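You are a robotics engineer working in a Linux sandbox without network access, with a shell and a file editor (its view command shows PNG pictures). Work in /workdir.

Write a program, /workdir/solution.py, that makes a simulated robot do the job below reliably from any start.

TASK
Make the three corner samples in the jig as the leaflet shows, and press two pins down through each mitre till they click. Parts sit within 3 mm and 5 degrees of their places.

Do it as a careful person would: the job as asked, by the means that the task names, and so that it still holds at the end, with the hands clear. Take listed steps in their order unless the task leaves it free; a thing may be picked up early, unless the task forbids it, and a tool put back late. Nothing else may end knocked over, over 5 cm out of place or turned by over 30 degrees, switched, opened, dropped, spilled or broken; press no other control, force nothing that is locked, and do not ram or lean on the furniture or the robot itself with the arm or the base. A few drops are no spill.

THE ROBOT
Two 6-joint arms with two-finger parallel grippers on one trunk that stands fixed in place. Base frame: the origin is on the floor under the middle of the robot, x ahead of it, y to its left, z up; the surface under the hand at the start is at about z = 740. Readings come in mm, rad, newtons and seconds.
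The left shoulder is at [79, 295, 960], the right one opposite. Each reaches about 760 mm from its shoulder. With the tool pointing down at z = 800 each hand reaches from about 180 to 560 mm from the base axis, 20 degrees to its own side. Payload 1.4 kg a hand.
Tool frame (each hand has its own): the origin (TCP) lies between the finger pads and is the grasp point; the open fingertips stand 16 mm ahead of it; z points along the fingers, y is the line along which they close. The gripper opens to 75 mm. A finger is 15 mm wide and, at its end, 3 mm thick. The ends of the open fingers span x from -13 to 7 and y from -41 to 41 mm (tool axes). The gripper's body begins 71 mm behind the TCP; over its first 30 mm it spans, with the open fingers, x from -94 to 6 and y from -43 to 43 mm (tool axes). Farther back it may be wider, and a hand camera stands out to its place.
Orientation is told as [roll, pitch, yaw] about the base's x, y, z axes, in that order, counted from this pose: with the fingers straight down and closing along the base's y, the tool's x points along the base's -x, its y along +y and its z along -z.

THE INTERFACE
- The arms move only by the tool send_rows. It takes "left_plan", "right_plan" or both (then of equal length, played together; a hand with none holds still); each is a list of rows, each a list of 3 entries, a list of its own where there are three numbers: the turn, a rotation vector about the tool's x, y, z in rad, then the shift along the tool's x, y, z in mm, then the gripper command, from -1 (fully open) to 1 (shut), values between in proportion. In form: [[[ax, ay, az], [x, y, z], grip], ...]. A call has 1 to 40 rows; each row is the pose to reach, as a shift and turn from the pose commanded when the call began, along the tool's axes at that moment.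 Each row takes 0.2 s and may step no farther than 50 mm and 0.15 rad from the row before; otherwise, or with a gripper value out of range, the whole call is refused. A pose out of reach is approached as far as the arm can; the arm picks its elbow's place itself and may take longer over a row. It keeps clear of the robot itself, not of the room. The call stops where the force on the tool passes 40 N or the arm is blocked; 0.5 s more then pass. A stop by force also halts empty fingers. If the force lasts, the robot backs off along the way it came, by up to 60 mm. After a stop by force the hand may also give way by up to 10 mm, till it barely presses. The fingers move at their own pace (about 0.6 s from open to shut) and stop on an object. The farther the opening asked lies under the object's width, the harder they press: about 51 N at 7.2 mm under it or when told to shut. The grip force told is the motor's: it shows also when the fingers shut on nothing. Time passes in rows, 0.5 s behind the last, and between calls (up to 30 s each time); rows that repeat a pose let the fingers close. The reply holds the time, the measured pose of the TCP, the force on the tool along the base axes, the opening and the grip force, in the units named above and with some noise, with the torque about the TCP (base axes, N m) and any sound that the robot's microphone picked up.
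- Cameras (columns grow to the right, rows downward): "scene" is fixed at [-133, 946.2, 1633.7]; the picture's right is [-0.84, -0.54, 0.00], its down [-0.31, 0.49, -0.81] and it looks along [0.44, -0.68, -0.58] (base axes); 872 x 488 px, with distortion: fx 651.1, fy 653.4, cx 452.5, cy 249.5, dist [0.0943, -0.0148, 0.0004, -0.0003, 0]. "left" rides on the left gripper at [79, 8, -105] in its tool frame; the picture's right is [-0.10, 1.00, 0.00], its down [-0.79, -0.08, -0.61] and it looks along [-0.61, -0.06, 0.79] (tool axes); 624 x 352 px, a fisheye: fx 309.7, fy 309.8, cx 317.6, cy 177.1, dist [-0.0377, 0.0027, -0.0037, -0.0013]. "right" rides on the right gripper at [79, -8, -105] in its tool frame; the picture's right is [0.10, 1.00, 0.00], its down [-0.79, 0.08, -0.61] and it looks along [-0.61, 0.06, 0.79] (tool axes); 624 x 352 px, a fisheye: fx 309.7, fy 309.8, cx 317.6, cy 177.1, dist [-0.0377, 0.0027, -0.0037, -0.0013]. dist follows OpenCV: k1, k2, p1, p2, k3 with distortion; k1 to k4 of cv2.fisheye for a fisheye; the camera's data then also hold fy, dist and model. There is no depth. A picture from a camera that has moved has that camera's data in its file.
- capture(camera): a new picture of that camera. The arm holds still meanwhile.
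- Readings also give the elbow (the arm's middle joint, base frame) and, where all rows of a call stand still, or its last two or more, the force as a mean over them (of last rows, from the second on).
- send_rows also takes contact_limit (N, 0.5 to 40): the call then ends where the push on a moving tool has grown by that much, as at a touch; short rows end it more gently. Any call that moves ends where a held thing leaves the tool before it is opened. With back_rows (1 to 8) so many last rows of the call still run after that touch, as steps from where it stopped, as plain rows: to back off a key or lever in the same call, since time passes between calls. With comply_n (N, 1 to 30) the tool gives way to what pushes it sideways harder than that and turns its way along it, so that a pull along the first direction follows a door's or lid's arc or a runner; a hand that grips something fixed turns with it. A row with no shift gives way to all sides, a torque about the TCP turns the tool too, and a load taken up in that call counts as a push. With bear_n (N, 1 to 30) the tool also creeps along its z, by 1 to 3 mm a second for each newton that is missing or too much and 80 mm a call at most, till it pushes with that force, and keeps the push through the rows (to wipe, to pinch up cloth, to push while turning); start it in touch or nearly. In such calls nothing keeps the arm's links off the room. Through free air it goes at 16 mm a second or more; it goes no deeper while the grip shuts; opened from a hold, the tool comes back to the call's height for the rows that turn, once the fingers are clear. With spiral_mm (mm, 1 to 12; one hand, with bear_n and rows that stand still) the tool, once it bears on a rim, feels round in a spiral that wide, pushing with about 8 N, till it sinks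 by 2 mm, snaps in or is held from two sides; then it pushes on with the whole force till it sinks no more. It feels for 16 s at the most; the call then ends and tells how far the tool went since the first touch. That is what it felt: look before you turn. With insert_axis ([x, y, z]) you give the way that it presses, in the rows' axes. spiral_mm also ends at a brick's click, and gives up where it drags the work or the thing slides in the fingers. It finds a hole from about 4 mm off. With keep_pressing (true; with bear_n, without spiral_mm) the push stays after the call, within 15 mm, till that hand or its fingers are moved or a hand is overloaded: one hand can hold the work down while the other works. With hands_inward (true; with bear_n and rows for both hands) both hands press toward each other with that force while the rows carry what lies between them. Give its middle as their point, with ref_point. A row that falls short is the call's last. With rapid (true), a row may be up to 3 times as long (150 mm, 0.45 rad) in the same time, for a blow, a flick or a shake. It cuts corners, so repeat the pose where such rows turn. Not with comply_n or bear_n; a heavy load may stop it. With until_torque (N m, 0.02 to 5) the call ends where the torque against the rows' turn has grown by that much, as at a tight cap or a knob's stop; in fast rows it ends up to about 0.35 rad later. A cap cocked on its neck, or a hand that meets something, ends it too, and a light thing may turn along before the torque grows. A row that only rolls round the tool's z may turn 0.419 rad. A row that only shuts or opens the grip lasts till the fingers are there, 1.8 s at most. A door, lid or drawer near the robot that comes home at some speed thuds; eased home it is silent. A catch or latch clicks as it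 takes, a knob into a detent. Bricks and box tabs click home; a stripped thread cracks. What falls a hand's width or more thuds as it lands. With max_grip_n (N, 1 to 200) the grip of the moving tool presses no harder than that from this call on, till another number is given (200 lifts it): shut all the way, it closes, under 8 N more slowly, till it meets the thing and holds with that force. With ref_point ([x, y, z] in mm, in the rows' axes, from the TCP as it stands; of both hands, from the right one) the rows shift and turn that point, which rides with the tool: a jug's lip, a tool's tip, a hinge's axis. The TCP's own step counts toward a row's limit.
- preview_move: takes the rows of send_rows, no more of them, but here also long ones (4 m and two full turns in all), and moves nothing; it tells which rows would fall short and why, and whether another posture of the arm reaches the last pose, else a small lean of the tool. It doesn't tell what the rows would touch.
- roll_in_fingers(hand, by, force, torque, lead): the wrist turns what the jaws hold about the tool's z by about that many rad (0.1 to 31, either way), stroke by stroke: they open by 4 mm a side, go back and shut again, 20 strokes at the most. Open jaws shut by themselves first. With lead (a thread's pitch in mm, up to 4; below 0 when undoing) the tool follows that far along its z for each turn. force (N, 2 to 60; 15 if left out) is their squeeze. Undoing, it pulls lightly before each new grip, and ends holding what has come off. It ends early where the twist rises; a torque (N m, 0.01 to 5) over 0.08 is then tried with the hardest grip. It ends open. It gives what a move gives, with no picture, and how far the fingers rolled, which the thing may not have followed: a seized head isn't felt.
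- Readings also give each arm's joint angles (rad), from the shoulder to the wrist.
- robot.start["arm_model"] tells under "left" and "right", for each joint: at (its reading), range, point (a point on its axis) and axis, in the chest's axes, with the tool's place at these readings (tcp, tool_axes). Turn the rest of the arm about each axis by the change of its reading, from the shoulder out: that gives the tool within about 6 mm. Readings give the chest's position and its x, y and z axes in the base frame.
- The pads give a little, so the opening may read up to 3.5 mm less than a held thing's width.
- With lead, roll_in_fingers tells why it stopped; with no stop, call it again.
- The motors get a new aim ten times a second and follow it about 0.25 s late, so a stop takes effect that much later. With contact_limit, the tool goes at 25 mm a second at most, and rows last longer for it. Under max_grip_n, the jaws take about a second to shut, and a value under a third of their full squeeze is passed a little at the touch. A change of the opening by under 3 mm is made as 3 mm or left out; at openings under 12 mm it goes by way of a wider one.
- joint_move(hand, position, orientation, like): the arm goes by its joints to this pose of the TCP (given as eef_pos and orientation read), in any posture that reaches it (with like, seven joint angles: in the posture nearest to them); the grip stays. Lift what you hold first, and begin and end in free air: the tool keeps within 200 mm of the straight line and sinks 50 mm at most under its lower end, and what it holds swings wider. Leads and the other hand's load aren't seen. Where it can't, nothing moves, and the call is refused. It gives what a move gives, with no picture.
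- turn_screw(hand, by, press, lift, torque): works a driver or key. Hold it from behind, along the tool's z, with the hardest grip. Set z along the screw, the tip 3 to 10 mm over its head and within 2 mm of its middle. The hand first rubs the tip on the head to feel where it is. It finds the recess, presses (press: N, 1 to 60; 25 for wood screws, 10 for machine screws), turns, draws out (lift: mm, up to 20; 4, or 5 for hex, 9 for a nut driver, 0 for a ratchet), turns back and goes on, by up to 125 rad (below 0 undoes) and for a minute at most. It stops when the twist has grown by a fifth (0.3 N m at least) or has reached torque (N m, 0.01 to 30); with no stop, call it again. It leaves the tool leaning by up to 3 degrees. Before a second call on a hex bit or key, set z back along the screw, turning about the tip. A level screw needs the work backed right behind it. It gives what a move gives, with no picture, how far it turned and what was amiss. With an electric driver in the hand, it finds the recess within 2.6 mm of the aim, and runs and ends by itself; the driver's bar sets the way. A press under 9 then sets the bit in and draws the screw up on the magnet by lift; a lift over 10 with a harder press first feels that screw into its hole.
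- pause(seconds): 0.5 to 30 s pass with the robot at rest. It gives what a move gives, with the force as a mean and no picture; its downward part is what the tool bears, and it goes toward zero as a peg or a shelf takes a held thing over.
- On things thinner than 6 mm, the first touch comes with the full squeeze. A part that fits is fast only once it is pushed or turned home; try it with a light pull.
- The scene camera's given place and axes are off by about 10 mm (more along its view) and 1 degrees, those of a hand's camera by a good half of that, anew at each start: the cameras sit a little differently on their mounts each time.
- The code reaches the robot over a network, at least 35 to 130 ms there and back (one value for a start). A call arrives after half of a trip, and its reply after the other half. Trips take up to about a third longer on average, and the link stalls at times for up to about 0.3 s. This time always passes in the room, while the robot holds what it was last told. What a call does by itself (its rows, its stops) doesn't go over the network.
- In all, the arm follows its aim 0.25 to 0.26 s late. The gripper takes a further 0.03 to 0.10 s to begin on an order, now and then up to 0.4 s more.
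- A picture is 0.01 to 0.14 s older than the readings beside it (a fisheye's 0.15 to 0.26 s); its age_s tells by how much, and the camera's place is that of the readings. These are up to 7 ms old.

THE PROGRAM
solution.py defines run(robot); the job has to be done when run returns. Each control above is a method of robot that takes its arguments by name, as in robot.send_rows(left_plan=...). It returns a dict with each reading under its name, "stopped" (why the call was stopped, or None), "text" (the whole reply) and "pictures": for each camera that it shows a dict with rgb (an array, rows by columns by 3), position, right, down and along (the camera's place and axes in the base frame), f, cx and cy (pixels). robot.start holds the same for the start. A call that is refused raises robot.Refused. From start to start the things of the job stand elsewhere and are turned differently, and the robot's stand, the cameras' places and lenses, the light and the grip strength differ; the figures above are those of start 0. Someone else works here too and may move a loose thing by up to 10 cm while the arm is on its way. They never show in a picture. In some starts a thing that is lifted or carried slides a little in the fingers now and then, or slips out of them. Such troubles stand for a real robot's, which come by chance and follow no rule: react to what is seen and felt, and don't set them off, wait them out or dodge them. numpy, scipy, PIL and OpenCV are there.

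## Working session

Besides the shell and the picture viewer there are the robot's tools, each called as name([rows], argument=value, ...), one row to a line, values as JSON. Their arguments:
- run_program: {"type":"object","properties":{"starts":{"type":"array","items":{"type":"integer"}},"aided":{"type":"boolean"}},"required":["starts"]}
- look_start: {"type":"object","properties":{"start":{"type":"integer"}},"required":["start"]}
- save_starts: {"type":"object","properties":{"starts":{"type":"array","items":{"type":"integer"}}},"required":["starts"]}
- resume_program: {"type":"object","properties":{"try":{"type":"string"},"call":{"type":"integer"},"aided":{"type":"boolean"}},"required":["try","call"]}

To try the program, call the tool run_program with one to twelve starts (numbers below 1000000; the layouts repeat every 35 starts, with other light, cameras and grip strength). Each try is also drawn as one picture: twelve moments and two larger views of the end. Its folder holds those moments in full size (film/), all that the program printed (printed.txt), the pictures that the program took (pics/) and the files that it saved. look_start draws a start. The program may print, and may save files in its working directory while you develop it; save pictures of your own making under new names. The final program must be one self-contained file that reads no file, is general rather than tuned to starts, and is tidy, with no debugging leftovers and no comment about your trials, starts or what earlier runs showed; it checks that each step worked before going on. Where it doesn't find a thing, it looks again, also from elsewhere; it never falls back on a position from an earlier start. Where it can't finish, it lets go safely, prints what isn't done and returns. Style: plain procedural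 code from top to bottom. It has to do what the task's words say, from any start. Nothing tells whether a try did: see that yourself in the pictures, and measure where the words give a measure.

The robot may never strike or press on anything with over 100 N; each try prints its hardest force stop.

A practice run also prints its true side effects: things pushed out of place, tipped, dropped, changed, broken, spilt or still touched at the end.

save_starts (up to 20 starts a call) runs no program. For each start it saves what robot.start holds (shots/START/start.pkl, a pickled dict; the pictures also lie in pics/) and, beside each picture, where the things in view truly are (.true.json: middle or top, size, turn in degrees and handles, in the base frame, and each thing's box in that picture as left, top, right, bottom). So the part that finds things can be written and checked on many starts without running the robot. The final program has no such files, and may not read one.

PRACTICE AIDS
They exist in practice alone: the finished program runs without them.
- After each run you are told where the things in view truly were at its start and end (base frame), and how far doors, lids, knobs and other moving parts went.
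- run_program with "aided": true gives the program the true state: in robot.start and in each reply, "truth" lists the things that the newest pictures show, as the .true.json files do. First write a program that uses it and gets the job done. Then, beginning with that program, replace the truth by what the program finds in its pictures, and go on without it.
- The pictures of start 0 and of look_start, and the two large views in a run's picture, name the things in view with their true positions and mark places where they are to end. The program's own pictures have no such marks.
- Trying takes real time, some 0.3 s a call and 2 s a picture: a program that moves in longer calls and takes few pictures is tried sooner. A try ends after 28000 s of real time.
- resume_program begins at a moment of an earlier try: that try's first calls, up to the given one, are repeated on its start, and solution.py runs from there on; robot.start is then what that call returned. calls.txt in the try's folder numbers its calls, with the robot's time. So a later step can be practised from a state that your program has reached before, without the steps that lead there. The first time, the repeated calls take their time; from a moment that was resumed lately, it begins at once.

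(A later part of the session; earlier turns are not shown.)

```bash
cd /workdir; cat src/d_arm.py src/e_plan.py
```

```text
# ---------------------------------------------------------------- where the hands truly are

ERROR_SPREAD = np.r_[0.05, [0.03] * 5, 30, 30, 10, [0.015] * 2, 0.002, 0.002, 0.02, 0.02, [3] * 3, [0.01] * 3, [0.008] * 6,
                     [0.0015] * 6]
LOCAL_SPREAD = np.array([0.6, 0.6, 0.6, 0.002, 0.002, 0.002])
PICTURE_SPREAD = np.array([0.2, 0.2, 0.2, 0.0007, 0.0007, 0.0007])


def error_terms(hand, q, lag):
    """How joint offsets, the stand, sag, the tool's seat, gearing and play each would displace the tool."""
    T, points, _ = chain(hand, q)
    J, R, zero = jacobian(hand, q), T[:3, :3], np.zeros((3, 3))
    stand = np.block([[np.eye(3), np.cross(np.eye(3), T[:3, 3] - points[0]).T], [zero, np.eye(3)]])
    return np.hstack([J, stand[:, :5], (J * gravity_torques(hand, q))[:, 1:5], np.block([[R, zero], [zero, R]]),
                      J * (q - [0, 0.5, 1.5, 1, 1.57, 0]), J * np.tanh(lag / 0.004)]) * ERROR_SPREAD


def error_links(arm, q, terms):
    """Covariance between the error at q and the errors seen so far."""
    near = np.exp(-0.5 * (norm(arm['seen q'] - q) / 0.4) ** 2)
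    return terms @ arm['seen terms'].T + np.kron(near, np.diag(LOCAL_SPREAD ** 2))


def learn_error(hand, T, noise):
    """Takes in that the tool was seen at T with this covariance (base axes)."""
    arm = S[hand]
    arm['seen'].append((arm['q'], error_terms(hand, arm['q'], arm['lag']), offset(S['board'] @ T, forward(hand, arm['q'])), noise))
    if len(arm['seen']) > 60:
        apart = norm(arm['seen q'][:, None] - arm['seen q']) + np.tril(np.full((60, 60), np.inf))
        del arm['seen'][apart[:-8].min(1).argmin()]
    arm['seen q'], arm['seen terms'] = np.array([s[0] for s in arm['seen']]), np.vstack([s[1] for s in arm['seen']])
    K = np.vstack([error_links(arm, q, terms) for q, terms, _, _ in arm['seen']])
    for k, seen in enumerate(arm['seen']):
        K[6 * k:6 * k + 6, 6 * k:6 * k + 6] += seen[3] + np.diag(PICTURE_SPREAD ** 2)
    arm['seen inverse'] = np.linalg.inv(K)
    arm['seen weights'] = arm['seen inverse'] @ np.concatenate([s[2] for s in arm['seen']])
    arm['stand'] = shift(-(arm['seen weights'] @ arm['seen terms'] * ERROR_SPREAD)[6:9]) @ S['board']


def error_at(hand, q, lag=np.zeros(6)):
    arm = S[hand]
    return error_links(arm, q, error_terms(hand, q, lag)) @ arm['seen weights'] if arm['seen'] else np.zeros(6)


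def error_doubt(hand):
    """Covariance of the tool's present true pose (base axes)."""
    arm = S[hand]
    terms = error_terms(hand, arm['q'], arm['lag'])
    doubt = terms @ terms.T + np.diag(LOCAL_SPREAD ** 2 + PICTURE_SPREAD ** 2)
    if arm['seen']:
        links = error_links(arm, arm['q'], terms)
        doubt -= links @ arm['seen inverse'] @ links.T
    return doubt


def tool_at(hand, q, lag=np.zeros(6)):
    return inv(S['board']) @ nudged(forward(hand, q), error_at(hand, q, lag))


def tool_now(hand):
    return tool_at(hand, S[hand]['q'], S[hand]['lag'])


def joints_for(hand, T):
    """The joint readings at which the tool truly is at T; None if there are none."""
    goal = S['board'] @ T
    q = inverse(hand, goal)
    for _ in range(3 if q[2] < 0.9 else 2):
        q = inverse(hand, nudged(goal, -error_at(hand, q)))
    return q if joint_margins(q).min() > 0.03 else None


def world_items():
    items = [(S['board body'], EYE), (S['jig body'], S['jig'])]
    return items + [(leg['body'], leg['pose']) for leg in S['legs'] if leg['pose'] is not None]


def carried_items(hand, T):
    arm = S[hand]
    return hand_items(T, arm['gap']) + ([(arm['holds']['body'], T @ arm['grasp'])] if arm['holds'] else [])


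def seen_from(camera, items):
    view = inv(camera)
    return [(body, view @ T) for body, T in items]


def blueness(picture):
    """About 1 where the picture has the board's colour, about -1 elsewhere."""
    logs = np.log(picture['soft'] + 10)
    blue = logs[..., 2] - logs[..., 1]
    return np.clip((blue - np.percentile(blue[logs.mean(2) > 4], 93) + 0.14) / 0.06, -1, 1).astype(np.float32)


def align_roughly(picture, camera, own, span):
    """Turns the camera till the board's blue lies where the picture is blue."""
    uv = grid(np.arange(6, 620, 7.0), np.arange(4, 350, 7.0))
    rays = pixel_rays(picture, uv)
    free = in_frame(picture, uv) & (cast(own, rays)[1] < 0)
    rays, seen = rays[free], sample(blueness(picture), uv[free])
    rows, columns = np.arange(-60, 410, 4.0), np.arange(-60, 690, 4.0)
    wide = pixel_rays(picture, grid(rows, columns)[:, ::-1])
    for reach, n in ((span, 11), (span / 4, 7)):
        due = cast(seen_from(camera, world_items()), wide)[2] == MATERIAL['blue']
        due = cv2.GaussianBlur(2 * due.reshape(len(rows), -1).astype(np.float32) - 1, (0, 0), 0.8)
        turns = grid(*[np.linspace(-reach, reach, n)] * 3)
        scores = [(sample(due, (project(picture, rays @ rot_vec(w).T) + 60) / 4) * seen).mean() - 0.3 * w @ w for w in turns]
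        camera = camera @ pose(rot_vec(turns[np.argmax(scores)]))
    return camera


def capture(camera):
    return prepared(S['robot'].capture(camera=camera)['pictures'][camera])


def locate(hand, picture):
    """Finds the camera's true pose from the board and the jig in the picture, and learns the arm's error from it."""
    arm = S[hand]
    mount, expected = arm['mount'], tool_now(hand)
    picture['own'] = own = seen_from(mount, carried_items(hand, EYE))
    axes = np.kron(np.eye(2), (S['board'] @ expected)[:3, :3])
    doubt = axes.T @ error_doubt(hand) @ axes
    blur = np.sqrt(np.trace(doubt[:3, :3]) / 200 ** 2 + np.trace(doubt[3:, 3:])) * picture['f']
    world = world_items()

    def views(T):
        return [(picture, seen_from(T @ mount, world) + own, (0, 1))]

    best = None
    for span in (0, 0.11) if blur < 10 else (0.11, 0.2):
        if span:
            start = align_roughly(picture, expected @ mount, own, span) @ inv(mount)
            fit = refine(start, views, firmness(15, 15, 15, 0.05, 0.05, 0.05), (20, 10, 6, 3))
        else:
            fit = refine(expected, views, np.linalg.inv(9 * doubt), (10, 5, 3) if blur > 2.5 else (5, 3))
        if best is None or fit['score'] > best['score'] + 0.05:
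            best = fit
        if best['score'] > 0.42 or best['due'] < 25:
            break
    picture['located'] = best['score'] > 0.36 and best['due'] > 25
    if picture['located']:
        learn_error(hand, best['pose'], axes @ np.linalg.inv(best['gained'] / 8 + firmness(50, 50, 50, 0.2, 0.2, 0.2)) @ axes.T)
    picture['fit'], picture['hand'] = best, hand
    picture['tool'] = best['pose'] if picture['located'] else expected
    picture['pose'] = picture['tool'] @ mount
    return picture


def look(hand):
    return locate(hand, capture(hand))


def find_mount(hand, shots):
    """How the camera sits on its gripper, from the fingers' outlines in (picture, gap) pairs."""
    def views(mount):
        return [(picture, seen_from(mount, hand_items(EYE, gap)), (0, 1)) for picture, gap in shots]

    return refine(S[hand]['told mount'], views, firmness(3.5, 3.5, 6.5, 0.006, 0.006, 0.006), (30, 16, 8, 4, 3))


def find_board(pictures):
    """The board's pose in the base frame, roughly, from where the hands' cameras see its blue and its wood."""
    spots, seen = [], []
    for hand, picture in pictures.items():
        uv = grid(np.arange(6, 620, 9.0), np.arange(4, 350, 9.0))
        rays = pixel_rays(picture, uv)
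        down = rays @ picture['told'][:3, :3].T
        use = in_frame(picture, uv) & (down[:, 2] < -0.35)
        use &= cast(seen_from(S[hand]['mount'], hand_items(EYE, S[hand]['gap'])), rays)[1] < 0
        eye = picture['told'][:3, 3]
        spots.append((eye + down[use] * (755 - eye[2]) / down[use, 2:])[:, :2])
        logs = np.log(sample(picture['soft'], uv[use]) + 10)
        seen.append(np.c_[sample(blueness(picture), uv[use]), np.clip((logs[:, 0] - logs[:, 2] - 0.3) / 0.15, 0, 1)])
    spots, seen = np.vstack(spots), np.vstack(seen)
    cells = grid(np.arange(-500, 501, 5.0), np.arange(-700, 701, 5.0), [3.0])
    wood = np.any([((cells > low) & (cells < high)).all(1) for body in (S['board body'], S['jig body'])
                   for low, high in zip(body['low'], body['high'])], 0)
    blue = (np.abs(cells[:, :2]) < [165, 430]).all(1) & ~wood
    behind_jig = (np.abs(cells[:, :2] - [160, 0]) < [60, 230]).all(1)
    due = np.c_[np.where(blue, 1, -1), np.where(wood, 3, -3 * blue)] * ~behind_jig[:, None]
    due = cv2.GaussianBlur(due.reshape(201, 281, 2).astype(np.float32), (0, 0), 1.5)
    best = np.array([480.0, 0.0, 0.0])
    for reach, counts in (((220, 360, 0.3), (23, 31, 7)), ((24, 30, 0.06), (7, 7, 7))):
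        tries = best + grid(*[np.linspace(-r, r, n) for r, n in zip(reach, counts)])
        scores = [(sample(due, (((spots - (x, y)) @ rot_z(yaw)[:2, :2] + (500, 700)) / 5)[:, ::-1]) * seen).sum()
                  for x, y, yaw in tries]
        best = tries[np.argmax(scores)]
    return pose(rot_z(best[2]), (best[0], best[1], 749))


# ---------------------------------------------------------------- moving the arms

STIFFNESS = np.array([80.0, 80.0, 80.0, 11.0, 11.0, 11.0])  # N m per rad
SLIDING_LAG = np.array([0.0028, 0.014, 0.009, 0.009, 0.005, 0.006])  # a joint comes to rest this far behind its aim
LEAST_SLIP = np.array([0.0012, 0.005, 0.003, 0.005, 0.003, 0.003])
SLIP_SPREAD = np.array([0.0012, 0.003, 0.0025, 0.004, 0.002, 0.002])


def take_readings(reply):
    S['reply'] = reply
    for hand in HANDS:
        arm = S[hand]
        T = pose(Rotation.from_euler('xyz', reply[hand + '_orientation']).as_matrix() @ DOWN, reply[hand + '_eef_pos'])
        q = np.delete(reply[hand + '_joint angles'], 2)
        scale = np.array([1 / 0.08] * 3 + [1 / 0.0004] * 3)  # the pose is told more finely than the joints are
        A = np.vstack([jacobian(hand, q) * scale[:, None], np.eye(6) / 0.0005])
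        arm['q'] = q + np.linalg.lstsq(A, np.r_[offset(T, forward(hand, q)) * scale, np.zeros(6)], rcond=None)[0]
        arm['gap'], arm['squeeze'] = reply[hand + '_finger_gap'], reply[hand + '_finger_force']
        arm['force'] = np.array(reply.get(hand + '_mean force') or reply[hand + '_ft_force'])
        arm.setdefault('aim', arm['q'])
        arm['lag'] = arm['aim'] - arm['q']


def rows_for(hand, aims):
    back, grip = inv(forward(hand, S[hand]['aim'])), 1 - S[hand]['opening'] / 37.5
    steps = [untwist(back @ forward(hand, q)) for q in aims]
    return [[step[3:].tolist(), step[:3].tolist(), grip] for step in steps]


def send(hand, aims, **options):
    """Sends joint aims, one a row. Tells whether all of them ran."""
    for k in range(0, len(aims), 40):
        part = aims[k:k + 40]
        reply = S['robot'].send_rows(**{hand + '_plan': rows_for(hand, part)}, **options)
        S[hand]['aim'] = part[-1]
        take_readings(reply)
        if reply['stopped'] or 'short' in reply['text'] or 'out of reach' in reply['text']:
            note('  STOP', hand, reply['stopped'], extra(), tool_now(hand)[:3, 3])
            S[hand].update(aim=S[hand]['q'], stopped=True)
            return False
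    return True


def between(hand, a, b, step, turn=0.11):
    """Evenly spaced joint angles after a, up to b."""
    probes = [forward(hand, q) for q in np.linspace(a, b, 5)]
    moves = np.array([offset(y, x) for x, y in zip(probes, probes[1:])])
    n = int(np.ceil(4 * max(norm(moves[:, :3]).max() / step, norm(moves[:, 3:]).max() / turn, 1e-6)))
    return list(np.linspace(a, b, n + 1)[1:])


def follow(hand, path, extra=0.0):
    """Runs through joint angles, with each joint's aim leading by its friction's lag, and comes to rest."""
    arm = S[hand]
    lead, last, aims = arm['lag'].copy(), arm['q'].copy(), []
    for q in path:
        moving = np.abs(q - last) > 0.0015
        lead = np.where(moving, np.sign(q - last) * SLIDING_LAG, lead)
        last = np.where(moving, q, last)
        aims.append(np.clip(last + lead + extra, JOINT_LOW - [0, 0, 0.1, 0, 0, 0], JOINT_HIGH))
    rows = [q for a, b in zip([arm['aim']] + aims, aims) for q in between(hand, a, b, 45, 0.14)]
    return send(hand, rows + rows[-1:])


def set_gap(hand, opening, **options):
    S[hand]['opening'] = opening
    return send(hand, [S[hand]['aim']] * 4, **options)


def line(hand, goal, step=10.0):
    """Joint angles along the straight way from the tool's present pose to the goal; None if part is out of reach."""
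    start = tool_now(hand)
    way = offset(goal, start)
    n = int(np.ceil(max(norm(way[:3]) / step, norm(way[3:]) / 0.06, 1e-6)))
    path = [joints_for(hand, nudged(start, way * k / n)) for k in range(1, n + 1)]
    return None if any(q is None for q in path) else path


def board_jacobian(hand, point):
    return np.kron(np.eye(2), S['board'][:3, :3].T) @ jacobian(hand, S[hand]['q'], point)


def settle(hand, goal, point, within, tries, slope=UP):
    """Brings a point of the tool to where it is with the tool at goal, within (across the slope, in height, in turn).

    The joints stick and slip, so each try moves only those that promise most and leaves the others at ease.
    """
    arm, urge, metric = S[hand], np.zeros(6), np.eye(6)
    metric[:2, 2] = -slope[:2]
    metric /= np.repeat(within, (2, 1, 3))[:, None]
    choices = grid(*[(False, True)] * 6)[1:]
    for _ in range(tries):
        miss = metric @ offset(goal @ shift(point), tool_now(hand) @ shift(point))
        if max(norm(miss[:2]), abs(miss[2]), norm(miss[3:])) < 1:
            break
        J = metric @ board_jacobian(hand, point)
        steps = np.linalg.solve((J.T @ J) * choices[:, None] * choices[..., None] + np.eye(6), ((J.T @ miss) * choices)[..., None])[..., 0]
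        steps = np.sign(steps) * np.maximum(np.abs(steps), LEAST_SLIP) * choices
        step = steps[np.argmin(norm(miss - steps @ J.T) ** 2 + choices @ (norm(J.T) * SLIP_SPREAD) ** 2)]
        before = arm['q']
        urge = np.where(urge * step > 0, urge, 0)
        send(hand, between(hand, arm['aim'], before + step + np.sign(step) * SLIDING_LAG + urge, 45, 0.14))
        urge = np.where((arm['q'] - before) * step < 0.35 * step ** 2, urge + np.sign(step) * 0.6 * LEAST_SLIP, 0)


def begin(robot):
    S.clear()
    S.update(robot=robot, jig=EYE, pins=list(PIN_PLACES), seeking=True, pinned=[])
    build_models()
    S['legs'] = [{'kind': kind, 'colour': colour, 'body': S['leg body'][kind, colour], 'pose': None, 'seated': False,
                  'last seen': None} for kind in LEG_AXES for colour in LEG_COLOURS]
    S['holes'] = {(colour, k): np.array([JIG_X, STATION_Y[colour] + y, SAMPLE_TOP])
                  for k, y in enumerate(HOLES_Y) for colour in LEG_COLOURS}
    for hand in HANDS:
        S[hand] = {'seen': [], 'holds': None, 'opening': 75.0, 'stopped': False}
    take_readings(robot.start)
    pictures = {hand: prepared(robot.start['pictures'][hand]) for hand in HANDS}
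    for hand, picture in pictures.items():
        S[hand]['told mount'] = inv(forward(hand, S[hand]['q'])) @ picture['told']
        S[hand]['mount'], S[hand]['lens'] = find_mount(hand, [(picture, S[hand]['gap'])])['pose'], picture
        S[hand]['open view'] = open_view(hand)
    S['board'] = find_board(pictures)
    for hand, picture in pictures.items():
        locate(hand, picture)


def jump(hand, q):
    """Goes to joint angles by the robot's own joint move, which also renews what is known of the arm's aim."""
    T = forward(hand, q)
    try:
        reply = S['robot'].joint_move(hand=hand, position=T[:3, 3].tolist(),
                                      orientation=Rotation.from_matrix(T[:3, :3] @ DOWN).as_euler('xyz').tolist())
    except S['robot'].Refused as reason:
        note('  REFUSED', reason)
        return
    S[hand].update(aim=q, stopped=bool(reply['stopped']))
    take_readings(reply)


# ---------------------------------------------------------------- keeping clear of things

def missing_legs():
    return [leg for leg in S['legs'] if leg['pose'] is None and all(S[hand]['holds'] is not leg for hand in HANDS)]


def obstacles(without=None):
    """All that stands in the room, in one set of solids."""
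    items = [(S['board body'], EYE), (S['jig body'], S['jig']), (S['room body'], EYE), (S['shelf body'], inv(S['board']))]
    items += [(leg['body'], leg['pose']) for leg in S['legs'] if leg['pose'] is not None and leg is not without]
    items += [(S['pin body'], shift(top)) for top in S['pins'] if top is not None]
    items += [(S['unseen body'], EYE)] * S['seeking']
    corners = np.vstack([apply(T, body['corners']) for body, T in items])
    return {'planes': np.vstack([body['planes'][:, np.arange(8) % body['planes'].shape[1]] @ inv(T) for body, T in items]),
            'low': corners.min(1), 'high': corners.max(1), 'frame': np.vstack([apply(T, body['frame']) for body, T in items])}


def clearance(world, items, far=10.0):
    """The least distance between the items and the world's solids, up to far."""
    least = far
    for body, T in items:
        points = apply(T, body['frame'])
        low, high = points.min(0) - far, points.max(0) + far
        near = ((world['high'] > low) & (world['low'] < high)).all(1)
        if near.any():
            others = world['frame'][world['frame'][:, 2] > low[2]]
            others = others[((others > low) & (others < high)).all(1)]
            least = min(least, depths(world['planes'][near], points).min(),
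                        depths(body['planes'], apply(inv(T), others)).min(initial=far))
    return least


def hand_solids(T, gap):
    return hand_items(T, gap)[:2] + [(S['housing body'], T)]


def arm_clearance(world, hand, q):
    joints = apply(inv(S['board']), chain(hand, q)[1])
    return depths(world['planes'], np.vstack([np.linspace(joints[2], joints[3], 5), joints[4]])).min() - 50


def raised(hand, q, height):
    """Joint angles with the tool so much higher, and as much nearer as that takes."""
    T = forward(hand, q)
    inward = unit([60 - T[0, 3], 300 * SIDE[hand] - T[1, 3], 0])
    for pull in range(0, 200, 15):
        higher = inverse(hand, shift(height * UP + pull * inward) @ T)
        if joint_margins(higher).min() > 0.02:
            return higher
    return q - [0, height / 450, 0, 0, 0, 0]


def route(hand, goal):
    """Joint angles from here to the goal, low but clear of all that is known."""
    arm, world = S[hand], obstacles()

    def room(q):
        T = tool_at(hand, q)
        held = [(arm['holds']['body'], T @ arm['grasp'])] if arm['holds'] else []
        return min(clearance(world, hand_solids(T, arm['gap']) + held, 30), arm_clearance(world, hand, q))

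    ends = [(forward(hand, q)[:3, 3], room(q)) for q in (arm['q'], goal)]
    best = -np.inf, None
    for rise, fall in sorted(grid(*[[0, 40, 90, 160]] * 2).tolist(), key=sum):
        corners = [arm['q'], raised(hand, arm['q'], rise), raised(hand, goal, fall), goal]
        path = [q for a, b in zip(corners, corners[1:]) for q in between(hand, a, b, 22, 0.12)]
        spare = np.inf
        for q in path:
            place = forward(hand, q)[:3, 3]
            spare = min(spare, room(q) - min([28] + [0.7 * free - 1 + 0.12 * norm(place - end) for end, free in ends]))
            if spare < min(best[0], 0):
                break
        if spare > best[0]:
            best = spare, path
        if spare >= 0:
            break
    return best[1]


# ---------------------------------------------------------------- choosing grasps

PAD = np.array([0.5, 0.0, 11.0])  # the point of the pads that is set on a leg
BACK_OFF = shift((0, 0, -45))
MOVE_COST = 3.0


def leg_grasps(kind):
    """Tool poses in a leg's frame, with the width that is gripped and a cost."""
    thick, wide, long = np.eye(3)[LEG_AXES[kind]]
    spots = [(thick, wide, w * wide + a * long, 17.8, 0.15 * (w > 5) + (a / 70) ** 2)
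             for w in (10, 2) for a in range(-40, 31, 10) if a < 26 + w]
    spots += [(wide, thick, t * thick + a * long, 29.8, 0.3 + (a / 70) ** 2) for t in (-2, 2) for a in (-35, -20, -5, 10)]
    corners = S['leg body'][kind, 'red']['corners'].reshape(-1, 3)
    grasps = []
    for closing, other, spot, width, cost in spots:
        for angle in np.radians(np.arange(0, 360, 10)):
            z = np.cos(angle) * long + np.sin(angle) * other
            if ((corners - spot) @ z).min() > -56:
                for y in (closing, -closing):
                    R = np.column_stack([np.cross(y, z), y, z])
                    grasps.append((pose(R, spot - R @ PAD), width, cost))
    return dict(zip(('pose', 'width', 'cost'), map(np.array, zip(*grasps))))


def posture_cost(q):
    """Grows as the arm stretches out, the wrist rolls aside or a joint nears its stop."""
    tight = np.maximum(0.35 - joint_margins(q), 0) / 0.25
    return (tight ** 2).sum(-1) + np.maximum(1.15 - q[..., 2], 0) ** 2 * 1.5 + 0.4 * (q[..., 4] - np.pi / 2) ** 2


def tools_at(place, grasps):
    """The tool's poses for grasps of a leg at a place; a skew turns each about its pads."""
    T = place['pose'] @ grasps
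    pads = T[..., :3, :3] @ PAD + T[..., :3, 3]
    T[..., :3, :3] = place.get('skew', np.eye(3)) @ T[..., :3, :3]
    T[..., :3, 3] = pads - T[..., :3, :3] @ PAD
    return T


def rough_costs(place, grasps):
    """For each hand and grasp at a place: a cost by lean and posture, endless where it clearly cannot be had."""
    T = tools_at(place, grasps['pose'])
    costs = np.full((2, len(T)), np.inf, np.float32)
    lowest = (T[:, 2, :3] @ S['housing body']['corners'][:, :8].reshape(-1, 3).T).min(1) + T[:, 2, 3]
    tips = T[:, 2, 3] + 16 * T[:, 2, 2] - 6 * np.abs(T[:, 2, 0]) - np.abs(T[:, 2, 1]) * (grasps['width'] / 2 + 5)
    usable = np.nonzero((T[:, 2, 2] < 0.05) & (np.abs(T[:, 2, 1]) < 0.8) & (np.minimum(lowest, tips) > place['floor']))[0]
    lean = np.arccos(np.clip(-T[usable, 2, 2], -1, 1))
    for k, hand in enumerate(HANDS):
        q = inverse(hand, S[hand]['stand'] @ T[usable])
        cost = place['cost'] + grasps['cost'][usable] + 0.7 * lean ** 2 + posture_cost(q) + 0.25
        costs[k, usable] = np.where(joint_margins(q).min(1) > -0.05, cost, np.inf)
    return costs.ravel()


def true_cost(world, place, hand, T, width, least=1.0):
    """What posture and nearness to things add at this tool pose; endless if the tool cannot come, grip and go."""
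    way = [joints_for(hand, shift(step) @ T) for step in place['way']] + [joints_for(hand, T @ BACK_OFF)]
    q = joints_for(hand, T)
    if q is None or any(other is None for other in way) or arm_clearance(world, hand, q) < 0:
        return np.inf
    opening = width + place['spread']
    poses = [(T @ shift((0, 0, -back)), opening) for back in (0, 15, 30, 45)] + [(T, width)]
    free = 10.0
    for tool, gap in poses + [(shift(step) @ T, width) for step in place['way']]:
        free = min(free, clearance(world, hand_solids(tool, gap)))
        if free < least:
            return np.inf
    return max(map(posture_cost, way + [q])) - posture_cost(inverse(hand, S[hand]['stand'] @ T)) + (max(7 - free, 0) / 5) ** 2


def seat_places(leg):
    """Ways to leave a leg in its seat. An upright slides down the rest of its pocket by itself. Where the arm is too
    short to hold a lying leg level, that is set askew on the near edge of its channel and tipped in."""
    if leg['kind'] == 'upright':
        return [{'pose': shift(lift * UP) @ seat(leg), 'cost': 0.05 * (lift - 20), 'spread': 9, 'floor': POCKET_RIM,
                 'way': [(0, 3, 52 - lift), (-40, 8, 58 - lift)], 'seat': True} for lift in (20, 26, 31)]
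    places = []
    for tilt, extra in grid(np.radians([0, 3, 5.5, 8, 11, 14, 17, 20, 24, 28]), [0, 2]):
        x = -min(17 * tilt, 4.5) * (tilt > 0.06)
        lift = extra if x == 0 else 4.7 - 1.07 * x + extra / 2
        places.append({'pose': seat(leg) @ pose(rot_y(-tilt), (x, 0, lift)), 'cost': 12 * tilt + 0.2 * extra, 'spread': 9, 'tilt': tilt,
                       'floor': CHANNEL_RIM, 'way': [(0, 1.5, 21 - lift), (-30, 1.5, 27 - lift)], 'seat': True})
    return places


def start_places(leg, skewed):
    """The leg where it is. Jaws that come askew straighten it as they shut, which lets the arm reach farther."""
    long = leg['pose'][:3, LEG_AXES[leg['kind']][2]]
    skews = grid([0, 0.25, -0.25, 0.5, -0.5] if abs(long[2]) < 0.5 else [0], [0, 0.3, -0.3, 0.55, -0.55])
    lift = 50 if leg['kind'] == 'upright' and norm((leg['pose'] - seat(leg))[:2, 3]) < 10 else 25
    return [{'pose': leg['pose'], 'skew': rot_z(yaw) @ rot_vec(long * roll), 'cost': (2 + 8 * np.hypot(roll, yaw)) * bool(roll or yaw),
             'spread': 14 + 30 * np.hypot(roll, yaw), 'floor': -9, 'way': [(0, 0, lift)]} for roll, yaw in (skews if skewed else skews[:1])]


def resting_places(leg, world, R):
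    """Free places on the board where the leg can be set down to be gripped anew: on its square end, or as it lies."""
    standing = np.eye(3) if leg['kind'] == 'upright' else rot_x(np.pi / 2)
    up = np.eye(3)[np.abs(R[2]).argmax()] * np.sign(R[2, np.abs(R[2]).argmax()])
    level = rot_vec(unit(np.cross(R @ up, UP)) * np.arccos(np.clip(R[2] @ up, -1, 1))) @ R
    places = []
    for R in [standing] + [level] * int(standing[2] @ up < 0.5):
        height = -(leg['body']['frame'] @ R[2]).min()
        for x, y in np.vstack([grid([-120], np.arange(-240, 241, 60)), grid([-30, 50], [-245, 240])]):
            for yaw in np.radians(np.arange(0, 360, 30)):
                T = pose(rot_z(yaw) @ R, (x, y, height))
                if clearance(world, [(leg['body'], shift((0, 0, 8)) @ T)], 8) > 7:
                    places.append({'pose': T, 'cost': 0.0, 'spread': 14, 'floor': 0, 'way': [(0, 0, 25)]})
    return places


def cheapest_moves(costs, starts, goals):
    """The cheapest chain of (place, grasp, next place) from the first rows of costs to the next ones, by way of the rest."""
    ahead = np.full(len(costs), np.inf, np.float32)
    ahead[starts:starts + goals] = 0
    layers = []
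    for _ in range(1 if len(costs) == starts + goals else 4):
        carry = costs + ahead[:, None]
        total = costs + carry.min(0) + MOVE_COST
        layers.append((carry, total))
        ahead = total.min(1)
        first = ahead[:starts].copy()
        ahead[:starts], ahead[starts:starts + goals] = np.inf, 0
        if first.min() < MOVE_COST * (len(layers) + 1) + 2:
            break
    place, moves = first.argmin(), []
    for carry, total in layers[::-1]:
        if not starts <= place < starts + goals:
            grasp = total[place].argmin()
            moves.append((place, grasp, carry[:, grasp].argmin()))
            place = moves[-1][2]
    return first.min(), moves


def plan_move(leg):
    """The next move that brings the leg toward its seat: hand, grasp, width, from where and to where. None if none does."""
    grasps, world, seats = S['grasps'][leg['kind']], obstacles(leg), seat_places(leg)
    count, found = len(grasps['cost']), None
    for skewed, by_rests in ((False, False), (False, True), (True, True)):
        starts = start_places(leg, skewed)
        places = starts + seats + (resting_places(leg, world, leg['pose'][:3, :3]) if by_rests else [])
        costs = np.array([rough_costs(place, grasps) for place in places])
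        columns = np.nonzero(np.isfinite(costs).sum(0) > 1)[0]
        costs, checked = costs[:, columns], set()
        while len(columns):
            total, moves = cheapest_moves(costs, len(starts), len(seats))
            unchecked = {(place, grasp) for a, grasp, b in moves for place in (a, b)} - checked
            if total == np.inf or not unchecked:
                break
            for place, grasp in unchecked:
                k, g = divmod(columns[grasp], count)
                T = tools_at(places[place], grasps['pose'][g])
                costs[place, grasp] += true_cost(world, places[place], HANDS[k], T, grasps['width'][g]) - 0.25
            checked |= unchecked
        if len(columns) and total < np.inf:
            k, g = divmod(columns[moves[0][1]], count)
            found = {'hand': HANDS[k], 'grasp': grasps['pose'][g], 'width': grasps['width'][g], 'from': places[moves[0][0]],
                     'to': places[moves[0][2]], 'cost': total, 'moves': len(moves), 'checked': len(checked)}
            if total < 2 * MOVE_COST + 2.5 or by_rests:
                break
    return found


def destination(hand, wanted):
    """The wanted place if the leg, as it now sits in the fingers, can be put there; else the best other one, if any."""
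    arm, leg, world = S[hand], S[hand]['holds'], obstacles()
    grasp = {'pose': inv(arm['grasp'])[None], 'width': np.array([arm['width']]), 'cost': np.zeros(1)}

    def cost(place):
        return true_cost(world, place, hand, place['pose'] @ grasp['pose'][0], arm['width'], -1.5)

    if wanted and cost(wanted) < np.inf:
        return wanted
    note('  other destination')
    places = seat_places(leg) * bool(wanted and 'seat' in wanted)
    places += [dict(place, cost=20.0) for place in resting_places(leg, world, (tool_now(hand) @ arm['grasp'])[:3, :3])]
    rough = [rough_costs(place, grasp)[HANDS.index(hand)] for place in places]
    return next((places[k] for k in np.argsort(rough) if rough[k] < np.inf and cost(places[k]) < np.inf), None)
```

```bash
cd /workdir; cat src/f_find.py
```

```text
# ---------------------------------------------------------------- choosing views

TABLE_SPOTS = grid(np.arange(-200, 241, 40), np.arange(-460, 501, 40), [10])
JIG_BOX = np.array([[JIG_X - 18, -185, 0], [JIG_X + 18, 185, CHANNEL_RIM]])


def viewpoints(hand):
    """Postures high over the table from which the hand may look: joint angles, and the camera's poses."""
    turns = [tool_pose((0, 0, 0), *turn) for turn in grid(np.arange(-1.5, 1.6, 0.5), [-0.7, -0.35, 0, 0.35])]
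    places = grid(np.arange(-330, 101, 60), np.arange(-40, 501, 90) * SIDE[hand], [170, 240, 310])
    tools = (np.array([shift(place) for place in places])[:, None] @ turns).reshape(-1, 4, 4)
    q, cameras = inverse(hand, S['board'] @ tools), tools @ S[hand]['mount']
    ahead = np.minimum((S['board'] @ tools)[:, 0, 3], (S['board'] @ cameras)[:, 0, 3])
    keep = (joint_margins(q).min(1) > 0.2) & (posture_cost(q) < 0.8) & (ahead > 190)
    return q[keep], cameras[keep]


def sight(hand, cameras, spots, near):
    """How well each camera pose shows each spot, from 0 to 1, and the ways from the spots to the cameras."""
    arm = S[hand]
    ways = cameras[:, None, :3, 3] - spots + 1e-6
    uv = project(arm['lens'], -ways @ cameras[:, :3, :3])
    walls = (JIG_BOX[:, None, None] - spots) / ways
    hidden = np.maximum(walls.min(0).max(2), 0) < walls.max(0).min(2)
    return sample(arm['open view'], uv / 4) * ~hidden * np.minimum(near / norm(ways), 1) ** 2, unit(ways)


def open_view(hand):
    """A small map of the picture: 1 where the open hand leaves the view free, fading to 0 at the borders."""
    arm = S[hand]
    uv = grid(np.arange(0, 352, 4.0), np.arange(0, 624, 4.0))[:, ::-1]
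    own = cast(seen_from(arm['mount'], hand_items(EYE, 75)), pixel_rays(arm['lens'], uv))[1] >= 0
    free = (in_frame(arm['lens'], uv) & ~own).reshape(88, 156).astype(np.uint8)
    free[-1] = 0
    return np.minimum(cv2.distanceTransform(free, cv2.DIST_L2, 3) / 7, 1)


def look_for(spots, near, pictures, hands=HANDS):
    """Takes the picture that adds most to what the pictures so far show of the spots."""
    choices = []
    for hand in hands:
        q, cameras = viewpoints(hand)
        gain, ways = sight(hand, cameras, spots, near)
        gain /= np.sqrt(gain.mean(0) + 0.02)
        for picture in pictures:
            had, way = sight(picture['hand'], picture['pose'][None], spots, near)
            gain *= (1 - 0.55 * had) * (1 - np.minimum(2.5 * had, 0.9) * np.exp(-(norm(ways - way) / 0.4) ** 2))
        marks = sight(hand, cameras, grid([-100, 0], np.arange(-300, 301, 100), [10]), 330)[0].sum(1)
        gain = gain.sum(1) * np.minimum(0.3 + marks / 4, 1) / (1 + 0.05 * norm(q - S[hand]['q']))
        choices.append((gain.max(), hand, q[gain.argmax()]))
    _, hand, q = max(choices)
    park(OTHER[hand])
    rise(hand)
    S[hand]['opening'] = 75.0
    travel(hand, q)
    pictures.append(look(hand))


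# ---------------------------------------------------------------- finding the legs

# A shade is a pixel's lightness, redness and blueness, as logarithms counted from the board's blue: middle and spread.
SHADES = {'blue': ((-0.1, 0, 0), (0.35, 0.04, 0.035)), 'green': ((-0.25, -0.03, -0.27), (0.35, 0.05, 0.045)),
          'wood': ((-0.3, 0.41, -0.49), (0.7, 0.07, 0.08)), 'paper': ((0.4, 0.2, -0.24), (0.2, 0.07, 0.08)),
          'dark': ((-1.3, 0.17, -0.14), (0.4, 0.12, 0.08)), 'grey': ((-0.4, 0.15, -0.15), (0.4, 0.06, 0.06)),
          'red': ((-1.0, 0.6, -0.08), (0.5, 0.2, 0.1))}
VOXEL = 5.0
VOLUME_LOW, VOLUME_SHAPE = np.array([-220.0, -480.0, -12.0]), (99, 209, 24)
LEG_SPOTS = np.array([(v, w, a) for v in (-6.5, 0, 6.5) for w in (-10, -3, 5, 12.5) for a in np.arange(-47, 50, 8.5)
                      if a < w + 33 and (w > -9 or v == 0)])  # inside an upright leg
LIKE_UPRIGHT = {'upright': EYE, 'lying': pose(rot_z(np.pi) @ rot_x(np.pi / 2))}  # gives either kind the same outline
RESTS = [(np.eye(3), 50), (rot_x(np.pi / 2), 15), (rot_x(-np.pi / 2), 15), (rot_y(np.pi / 2), 9), (rot_y(-np.pi / 2), 9)]


def likeness(shades, name):
    middle, spread = SHADES[name]
    return (1 + (((shades - middle) / spread) ** 2).sum(-1) / 6) ** -4


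def weigh_pixels(picture):
    """Adds half-size maps to a located picture: its shades, the known scene's distance, and votes for or against a leg."""
    uv = grid(np.arange(0, 352, 2.0), np.arange(0, 624, 2.0))[:, ::-1]
    distance, _, material, _ = cast(seen_from(picture['pose'], world_items()) + picture['own'], pixel_rays(picture, uv))
    distance = np.where(in_frame(picture, uv), np.minimum(distance, 2000), 0).reshape(176, 312).astype(np.float32)
    blue, green, wood, hand, unknown = [material.reshape(176, 312) == MATERIAL[name] for name in ('blue', 'green', 'wood', 'hand', 'unknown')]
    logs = np.log(picture['soft'][::2, ::2] + 8)
    if blue.sum() > 500:
        S[picture['hand']]['blue'] = np.median(logs[blue], 0)
    shades = ((logs - S[picture['hand']]['blue']) @ [[1 / 3, 1, 0], [1 / 3, -1, -1], [1 / 3, 0, 1]]).astype(np.float32)
    table = likeness(shades, 'blue') + likeness(shades, 'green') + likeness(shades, 'paper') * ~(blue | wood)
    leg = np.max([likeness(shades, name) for name in ('dark', 'grey', 'red')], 0)
    around = gaussian_filter(1.0 * (distance > 0) * ~hand * (table + 0.03 > leg), 12) / (gaussian_filter(1.0 * (distance > 0) * ~hand, 12) + 1e-3)
    stray = np.select([blue | wood, green | unknown], [0.0, np.clip(1.4 - 2 * around, 0.1, 1)], 1.0)
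    scene = table + cv2.dilate(wood * 1.0, np.ones((3, 3))) * likeness(shades, 'wood')
    scene += cv2.dilate(stray, np.ones((3, 3))) * leg
    picture.update(shades=shades, votes=((leg - scene) / (leg + scene + 0.02)).astype(np.float32),
                   depth=cv2.erode(distance, np.ones((3, 3))))


def leg_volume(pictures):
    """For each voxel over the table: up to 1 where all views show a leg, below 0 where any shows the bare scene."""
    centres = VOLUME_LOW + VOXEL * grid(*map(np.arange, VOLUME_SHAPE))
    votes, voters = np.zeros(len(centres)), np.full(len(centres), 0.8)
    for picture in pictures:
        P = apply(inv(picture['pose']), centres)
        uv = project(picture, P)
        vote, depth = sample(np.dstack([picture['votes'], picture['depth']]), uv / 2).T
        vote *= in_frame(picture, uv) * (norm(P) < depth + 8) * np.minimum(350 / norm(P), 1) ** 2
        votes, voters = votes + np.where(vote < 0, 2 * vote, vote), voters + np.abs(vote)
    volume = np.maximum(votes / voters, -0.4)
    for body in (S['board body'], S['jig body']):
        for low, high in zip(body['low'], body['high']):
            volume[((centres > low + 1) & (centres < high - 1)).all(1)] = -0.6
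    return volume.reshape(VOLUME_SHAPE), centres


def on_board(p):
    return (np.abs(p[..., :2]) < (164.5, 429.6)).all(-1)


def best_fill(volume, R, p, height=None):
    """Breeds poses of the leg's shape till it fills the voted voxels best. With a height, it rests on the board or the table."""
    random = np.random.default_rng(0)
    for spread in np.geomspace(1, 0.1, 10):
        if height:
            p = np.c_[p[:, :2], height - 9.0 * ~on_board(p)]
        spots = (LEG_SPOTS @ R.transpose(0, 2, 1) + p[:, None] - VOLUME_LOW) / VOXEL
        full = map_coordinates(volume, np.moveaxis(spots, -1, 0), order=1, cval=-0.4).mean(1)
        best, parents = pose(R[full.argmax()], p[full.argmax()]), np.resize(np.argsort(-full)[:15], 240)
        steps = random.normal(size=(240, 6)) * [5, 5, 8, 0.12, 0.12, 0.5] * spread * (np.arange(240) >= 15)[:, None]
        steps = steps.reshape(-1, 2, 3) @ R[parents].transpose(0, 2, 1)
        R, p = Rotation.from_rotvec(steps[:, 1] * (UP if height else 1)).as_matrix() @ R[parents], p[parents] + steps[:, 0]
    return {'pose': best, 'full': full.max() - 0.08 * (not height), 'rests': bool(height)}


def leg_shapes(volume, seed):
    """The ways in which a leg's shape may fill the voted voxels round a seed: resting on any side, or leaning."""
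    yaws, alongs = grid(np.arange(0, np.pi, 0.1), np.arange(-36, 37, 12)).T
    turns, shapes = Rotation.from_rotvec(np.outer(yaws, UP)).as_matrix(), []
    for R, height in RESTS:
        shapes.append(best_fill(volume, turns @ R, seed + alongs[:, None] * (turns @ R)[..., 2], height))
        T = shapes[-1]['pose']
        shapes.append(best_fill(volume, (rot_z(np.pi) @ T[:3, :3])[None], T[None, :3, 3], height))
    R = Rotation.random(2240, random_state=0).as_matrix()
    free = best_fill(volume, R, seed + np.tile(alongs, 10)[:, None] * R[..., 2])
    if max(shape['full'] for shape in shapes) < free['full'] + 0.1 * ~on_board(seed):
        shapes += [dict(free, pose=free['pose'] @ np.diag(flip)) for flip in grid(*[(1, -1)] * 3, [1]) if flip.prod() > 0]
    shapes.sort(key=lambda shape: -shape['full'])
    shapes = [shape for shape in shapes[:10] if shape['full'] > shapes[0]['full'] - 0.2]
    standing = [shape for shape in shapes if shape['rests'] and shape['pose'][2, 2] > 0.5][:1]
    return shapes + [dict(shape, pose=shape['pose'] @ pose(rot_z(k * np.pi / 4))) for shape in standing for k in (1, 2, 3, 5, 6, 7)]


def covered(body, T, picture):
    """The votes, shades and materials of the pixels where a body at T would show, their areas and how they face up."""
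    T = inv(picture['pose']) @ T
    outline = project(picture, apply(T, body['frame'])) / 2
    low, high = np.clip([outline.min(0), outline.max(0) + 1], 0, (312, 176)).astype(int)
    u, v = grid(*map(np.arange, low, high)).T
    distance, _, material, normal = cast([(body, T)], pixel_rays(picture, 2 * np.c_[u, v]))
    shown = distance < picture['depth'][v, u] + 8
    return {'votes': picture['votes'][v, u][shown], 'shades': picture['shades'][v, u][shown], 'material': material[shown],
            'area': (np.minimum(distance[shown], 330) * 2 / picture['f']) ** 2, 'facing': normal[shown] @ picture['pose'][2, :3]}


def colour_misfits(parts):
    """How far the covered pixels are from each colour of leg."""
    sides = np.vstack([np.c_[part['shades'], part['facing']][(part['material'] != MATERIAL['cut']) & (part['votes'] > -0.3)]
                       for part in parts] + [[-0.9, 0.2, 0, 0]])
    light, red = np.median(sides[:, 0] - 0.55 * np.maximum(sides[:, 3], 0)), np.percentile(sides[:, 1], (50, 65, 80)).mean()
    return {'red': np.hypot(max(light + 1.1, 0) / 0.3, max(0.32 - red, 0) / 0.06),
            'grey': np.hypot(max(-0.7 - light, 0) / 0.25, max(red - 0.19, 0) / 0.06),
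            'black': np.hypot(max(light + 1.2, 0) / 0.25, max(red - 0.2, 0) / 0.06)}


def at_rest(T):
    """The pose with its small tilt taken out and set on the board or the table, if it is near to that."""
    k = np.abs(T[2, :3]).argmax()
    flat = pose(rot_vec(np.cross(T[:3, k] * np.sign(T[2, k]), UP)) @ T[:3, :3], T[:3, 3])
    flat[2, 3] = min((50, 15, 9), key=lambda height: abs(height - 9 * ~on_board(T[:3, 3]) - T[2, 3])) - 9 * ~on_board(T[:3, 3])
    return flat if abs(T[2, k]) > 0.997 and abs(flat[2, 3] - T[2, 3]) < 2.5 else T


def judge_leg(kind, colour, outline, rests, pictures, reaches):
    """Fits a leg with about this outline to the pictures' edges, and rates the fit."""
    leg = {'body': S['leg body'][kind, colour]}
    spread = (5, 5, 0.3, 0.01, 0.01, 0.2) if rests and on_board(outline[:3, 3]) else (5, 5, 4, 0.12, 0.12, 0.2)
    fit = fit_leg(leg, outline @ LIKE_UPRIGHT[kind], pictures, spread, reaches)
    parts = [covered(leg['body'], fit['pose'], picture) for picture in pictures]
    cover = np.mean([part['votes'] @ part['area'] for part in parts]) / 2000
    return dict(fit, kind=kind, rests=rests, outline=fit['pose'] @ inv(LIKE_UPRIGHT[kind]), parts=parts, cover=cover,
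                worth=fit['score'] + 0.5 * cover + 0.1 * (fit['pose'][2, 2] > 0.9))


def unlike(fit, other):
    return norm(offset(fit['outline'], other['outline']) / np.repeat([6, 0.3], 3)) > 1


def read_leg(shapes, pictures):
    """The best fit of either kind among the shapes, its lead over other outlines, and the misfit of each colour."""
    parts = [covered(S['leg body']['upright', 'grey'], shapes[0]['pose'], picture) for picture in pictures]
    shown = np.array([np.sqrt(len(part['area']) * part['area'].sum()) for part in parts])
    best = [k for k in np.argsort(-shown)[:5] if shown[k] >= 0.25 * shown.max()]
    pictures, misfits = [pictures[k] for k in best], colour_misfits([parts[k] for k in best])
    colour, fits, outlines = min(misfits, key=misfits.get), [], []
    for shape in shapes:
        kinds = [kind for kind in LEG_AXES if (shape['pose'] @ LIKE_UPRIGHT[kind])[2, 2] > 0.9] or LEG_AXES
        lifts = (0, 8) if shape['rests'] and not on_board(shape['pose'][:3, 3]) else (0,)
        fits += [judge_leg(kind, colour, shift(lift * UP) @ shape['pose'], shape['rests'], pictures, (10, 5))
                 for kind in kinds for lift in lifts]
    for fit in sorted(fits, key=lambda fit: -fit['worth']):
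        if all(unlike(fit, other) for other in outlines):
            outlines.append(fit)
    fits = [judge_leg(kind, colour, fit['outline'], fit['rests'], pictures, (5, 3)) for fit in outlines[:3] for kind in LEG_AXES]
    fits.sort(key=lambda fit: -fit['worth'])
    return {'best': fits[0], 'lead': fits[0]['worth'] - max([fit['worth'] for fit in fits if unlike(fit, fits[0])], default=0),
            'misfits': colour_misfits(fits[0]['parts']), 'views': len(pictures), **{fit['kind']: fit for fit in fits[::-1]}}


def leg_readings(pictures, count):
    """So many things in the pictures that might be legs and are not yet known."""
    for picture in pictures:
        weigh_pixels(picture)
    (volume, centres), readings = leg_volume(pictures), []
    for _ in range(count):
        seed = centres[(gaussian_filter(volume, 1.3) - 0.7 * gaussian_filter(volume, 4)).argmax()]
        shapes = leg_shapes(volume, seed)
        if shapes[0]['full'] > 0:
            readings.append(read_leg(shapes, pictures))
        T = readings[-1]['best']['outline'] if shapes[0]['full'] > 0 else shapes[0]['pose']
        volume.ravel()[(np.abs((centres - T[:3, 3]) @ T[:3, :3]) < [15, 20, 56]).all(1) | (norm(centres - seed) < 18)] = -0.4
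    return sorted(readings, key=lambda reading: -reading['best']['worth'])


def name_legs(readings, strictness):
    """Gives the missing legs the poses of those readings that leave no doubt, the clearest first. Gives the other readings."""
    while missing_legs():
        known = np.array([leg['pose'][:3, 3] for leg in S['legs'] if leg['pose'] is not None]).reshape(-1, 3)
        readings = [reading for reading in readings if (norm(known - reading['best']['pose'][:3, 3]) > 17).all()]
        clearest = 0.06 * strictness, None, None
        for reading in readings:
            worths = [reading[leg['kind']]['worth'] - 0.08 * reading['misfits'][leg['colour']] for leg in missing_legs()]
            leg, (second, first) = missing_legs()[np.argmax(worths)], np.sort(worths + [0])[-2:]
            fit = reading[leg['kind']]
            clear = fit['score'] > 0.28 + 0.07 * strictness and fit['cover'] > 0.12 and reading['lead'] >= 0.06 * strictness
            fitting = reading['misfits'][leg['colour']] < 2 - 0.7 * strictness and reading['best']['worth'] - fit['worth'] < 0.2 - 0.15 * strictness
            if clear and fitting and reading['views'] > 1 and first - second > clearest[0]:
                clearest = first - second, leg, fit
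        if clearest[1] is None:
            break
        clearest[1]['pose'] = at_rest(clearest[2]['pose'])
    return readings


def find_legs(pictures):
    """Finds the missing legs in these pictures and in as many more as that takes."""
    for strictness in (1, 1, 0.7, 0.5, 0.2, 0, 0):
        doubtful = name_legs(leg_readings(pictures, len(missing_legs()) + 3), strictness)
        note(' found', strictness, DEV['n'], 'missing', [(leg['kind'], leg['colour']) for leg in missing_legs()])
        if not missing_legs():
            break
        for reading in doubtful[:len(missing_legs())]:
            for _ in range(2 if reading['best']['score'] > 0.2 else 1):
                look_for(apply(reading['best']['outline'], LEG_SPOTS[::20]), 200, pictures)
        if strictness < 1 or len(doubtful) < len(missing_legs()):
            for _ in range(2):
                look_for(TABLE_SPOTS, 350, pictures)
    S['seeking'] = False


def survey():
    """Looks over the whole table with both hands and finds the six legs."""
    pictures = []
    for hand in HANDS:
        jump(hand, parked(hand))
    for hand in HANDS:
        for _ in range(6):
            look_for(TABLE_SPOTS[TABLE_SPOTS[:, 1] * SIDE[hand] > -70], 350, pictures, [hand])
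    find_legs(pictures)


def find_again(leg):
    """Looks for a missing leg, first round the place where it was last seen."""
    pictures, spots, S['seeking'] = [], TABLE_SPOTS, True
    if leg['last seen'] is not None:
        spots = spots[np.argsort(norm((spots - leg['last seen'])[:, :2]))[:45]]
    for _ in range(4):
        look_for(spots, 280, pictures)
    find_legs(pictures)
```

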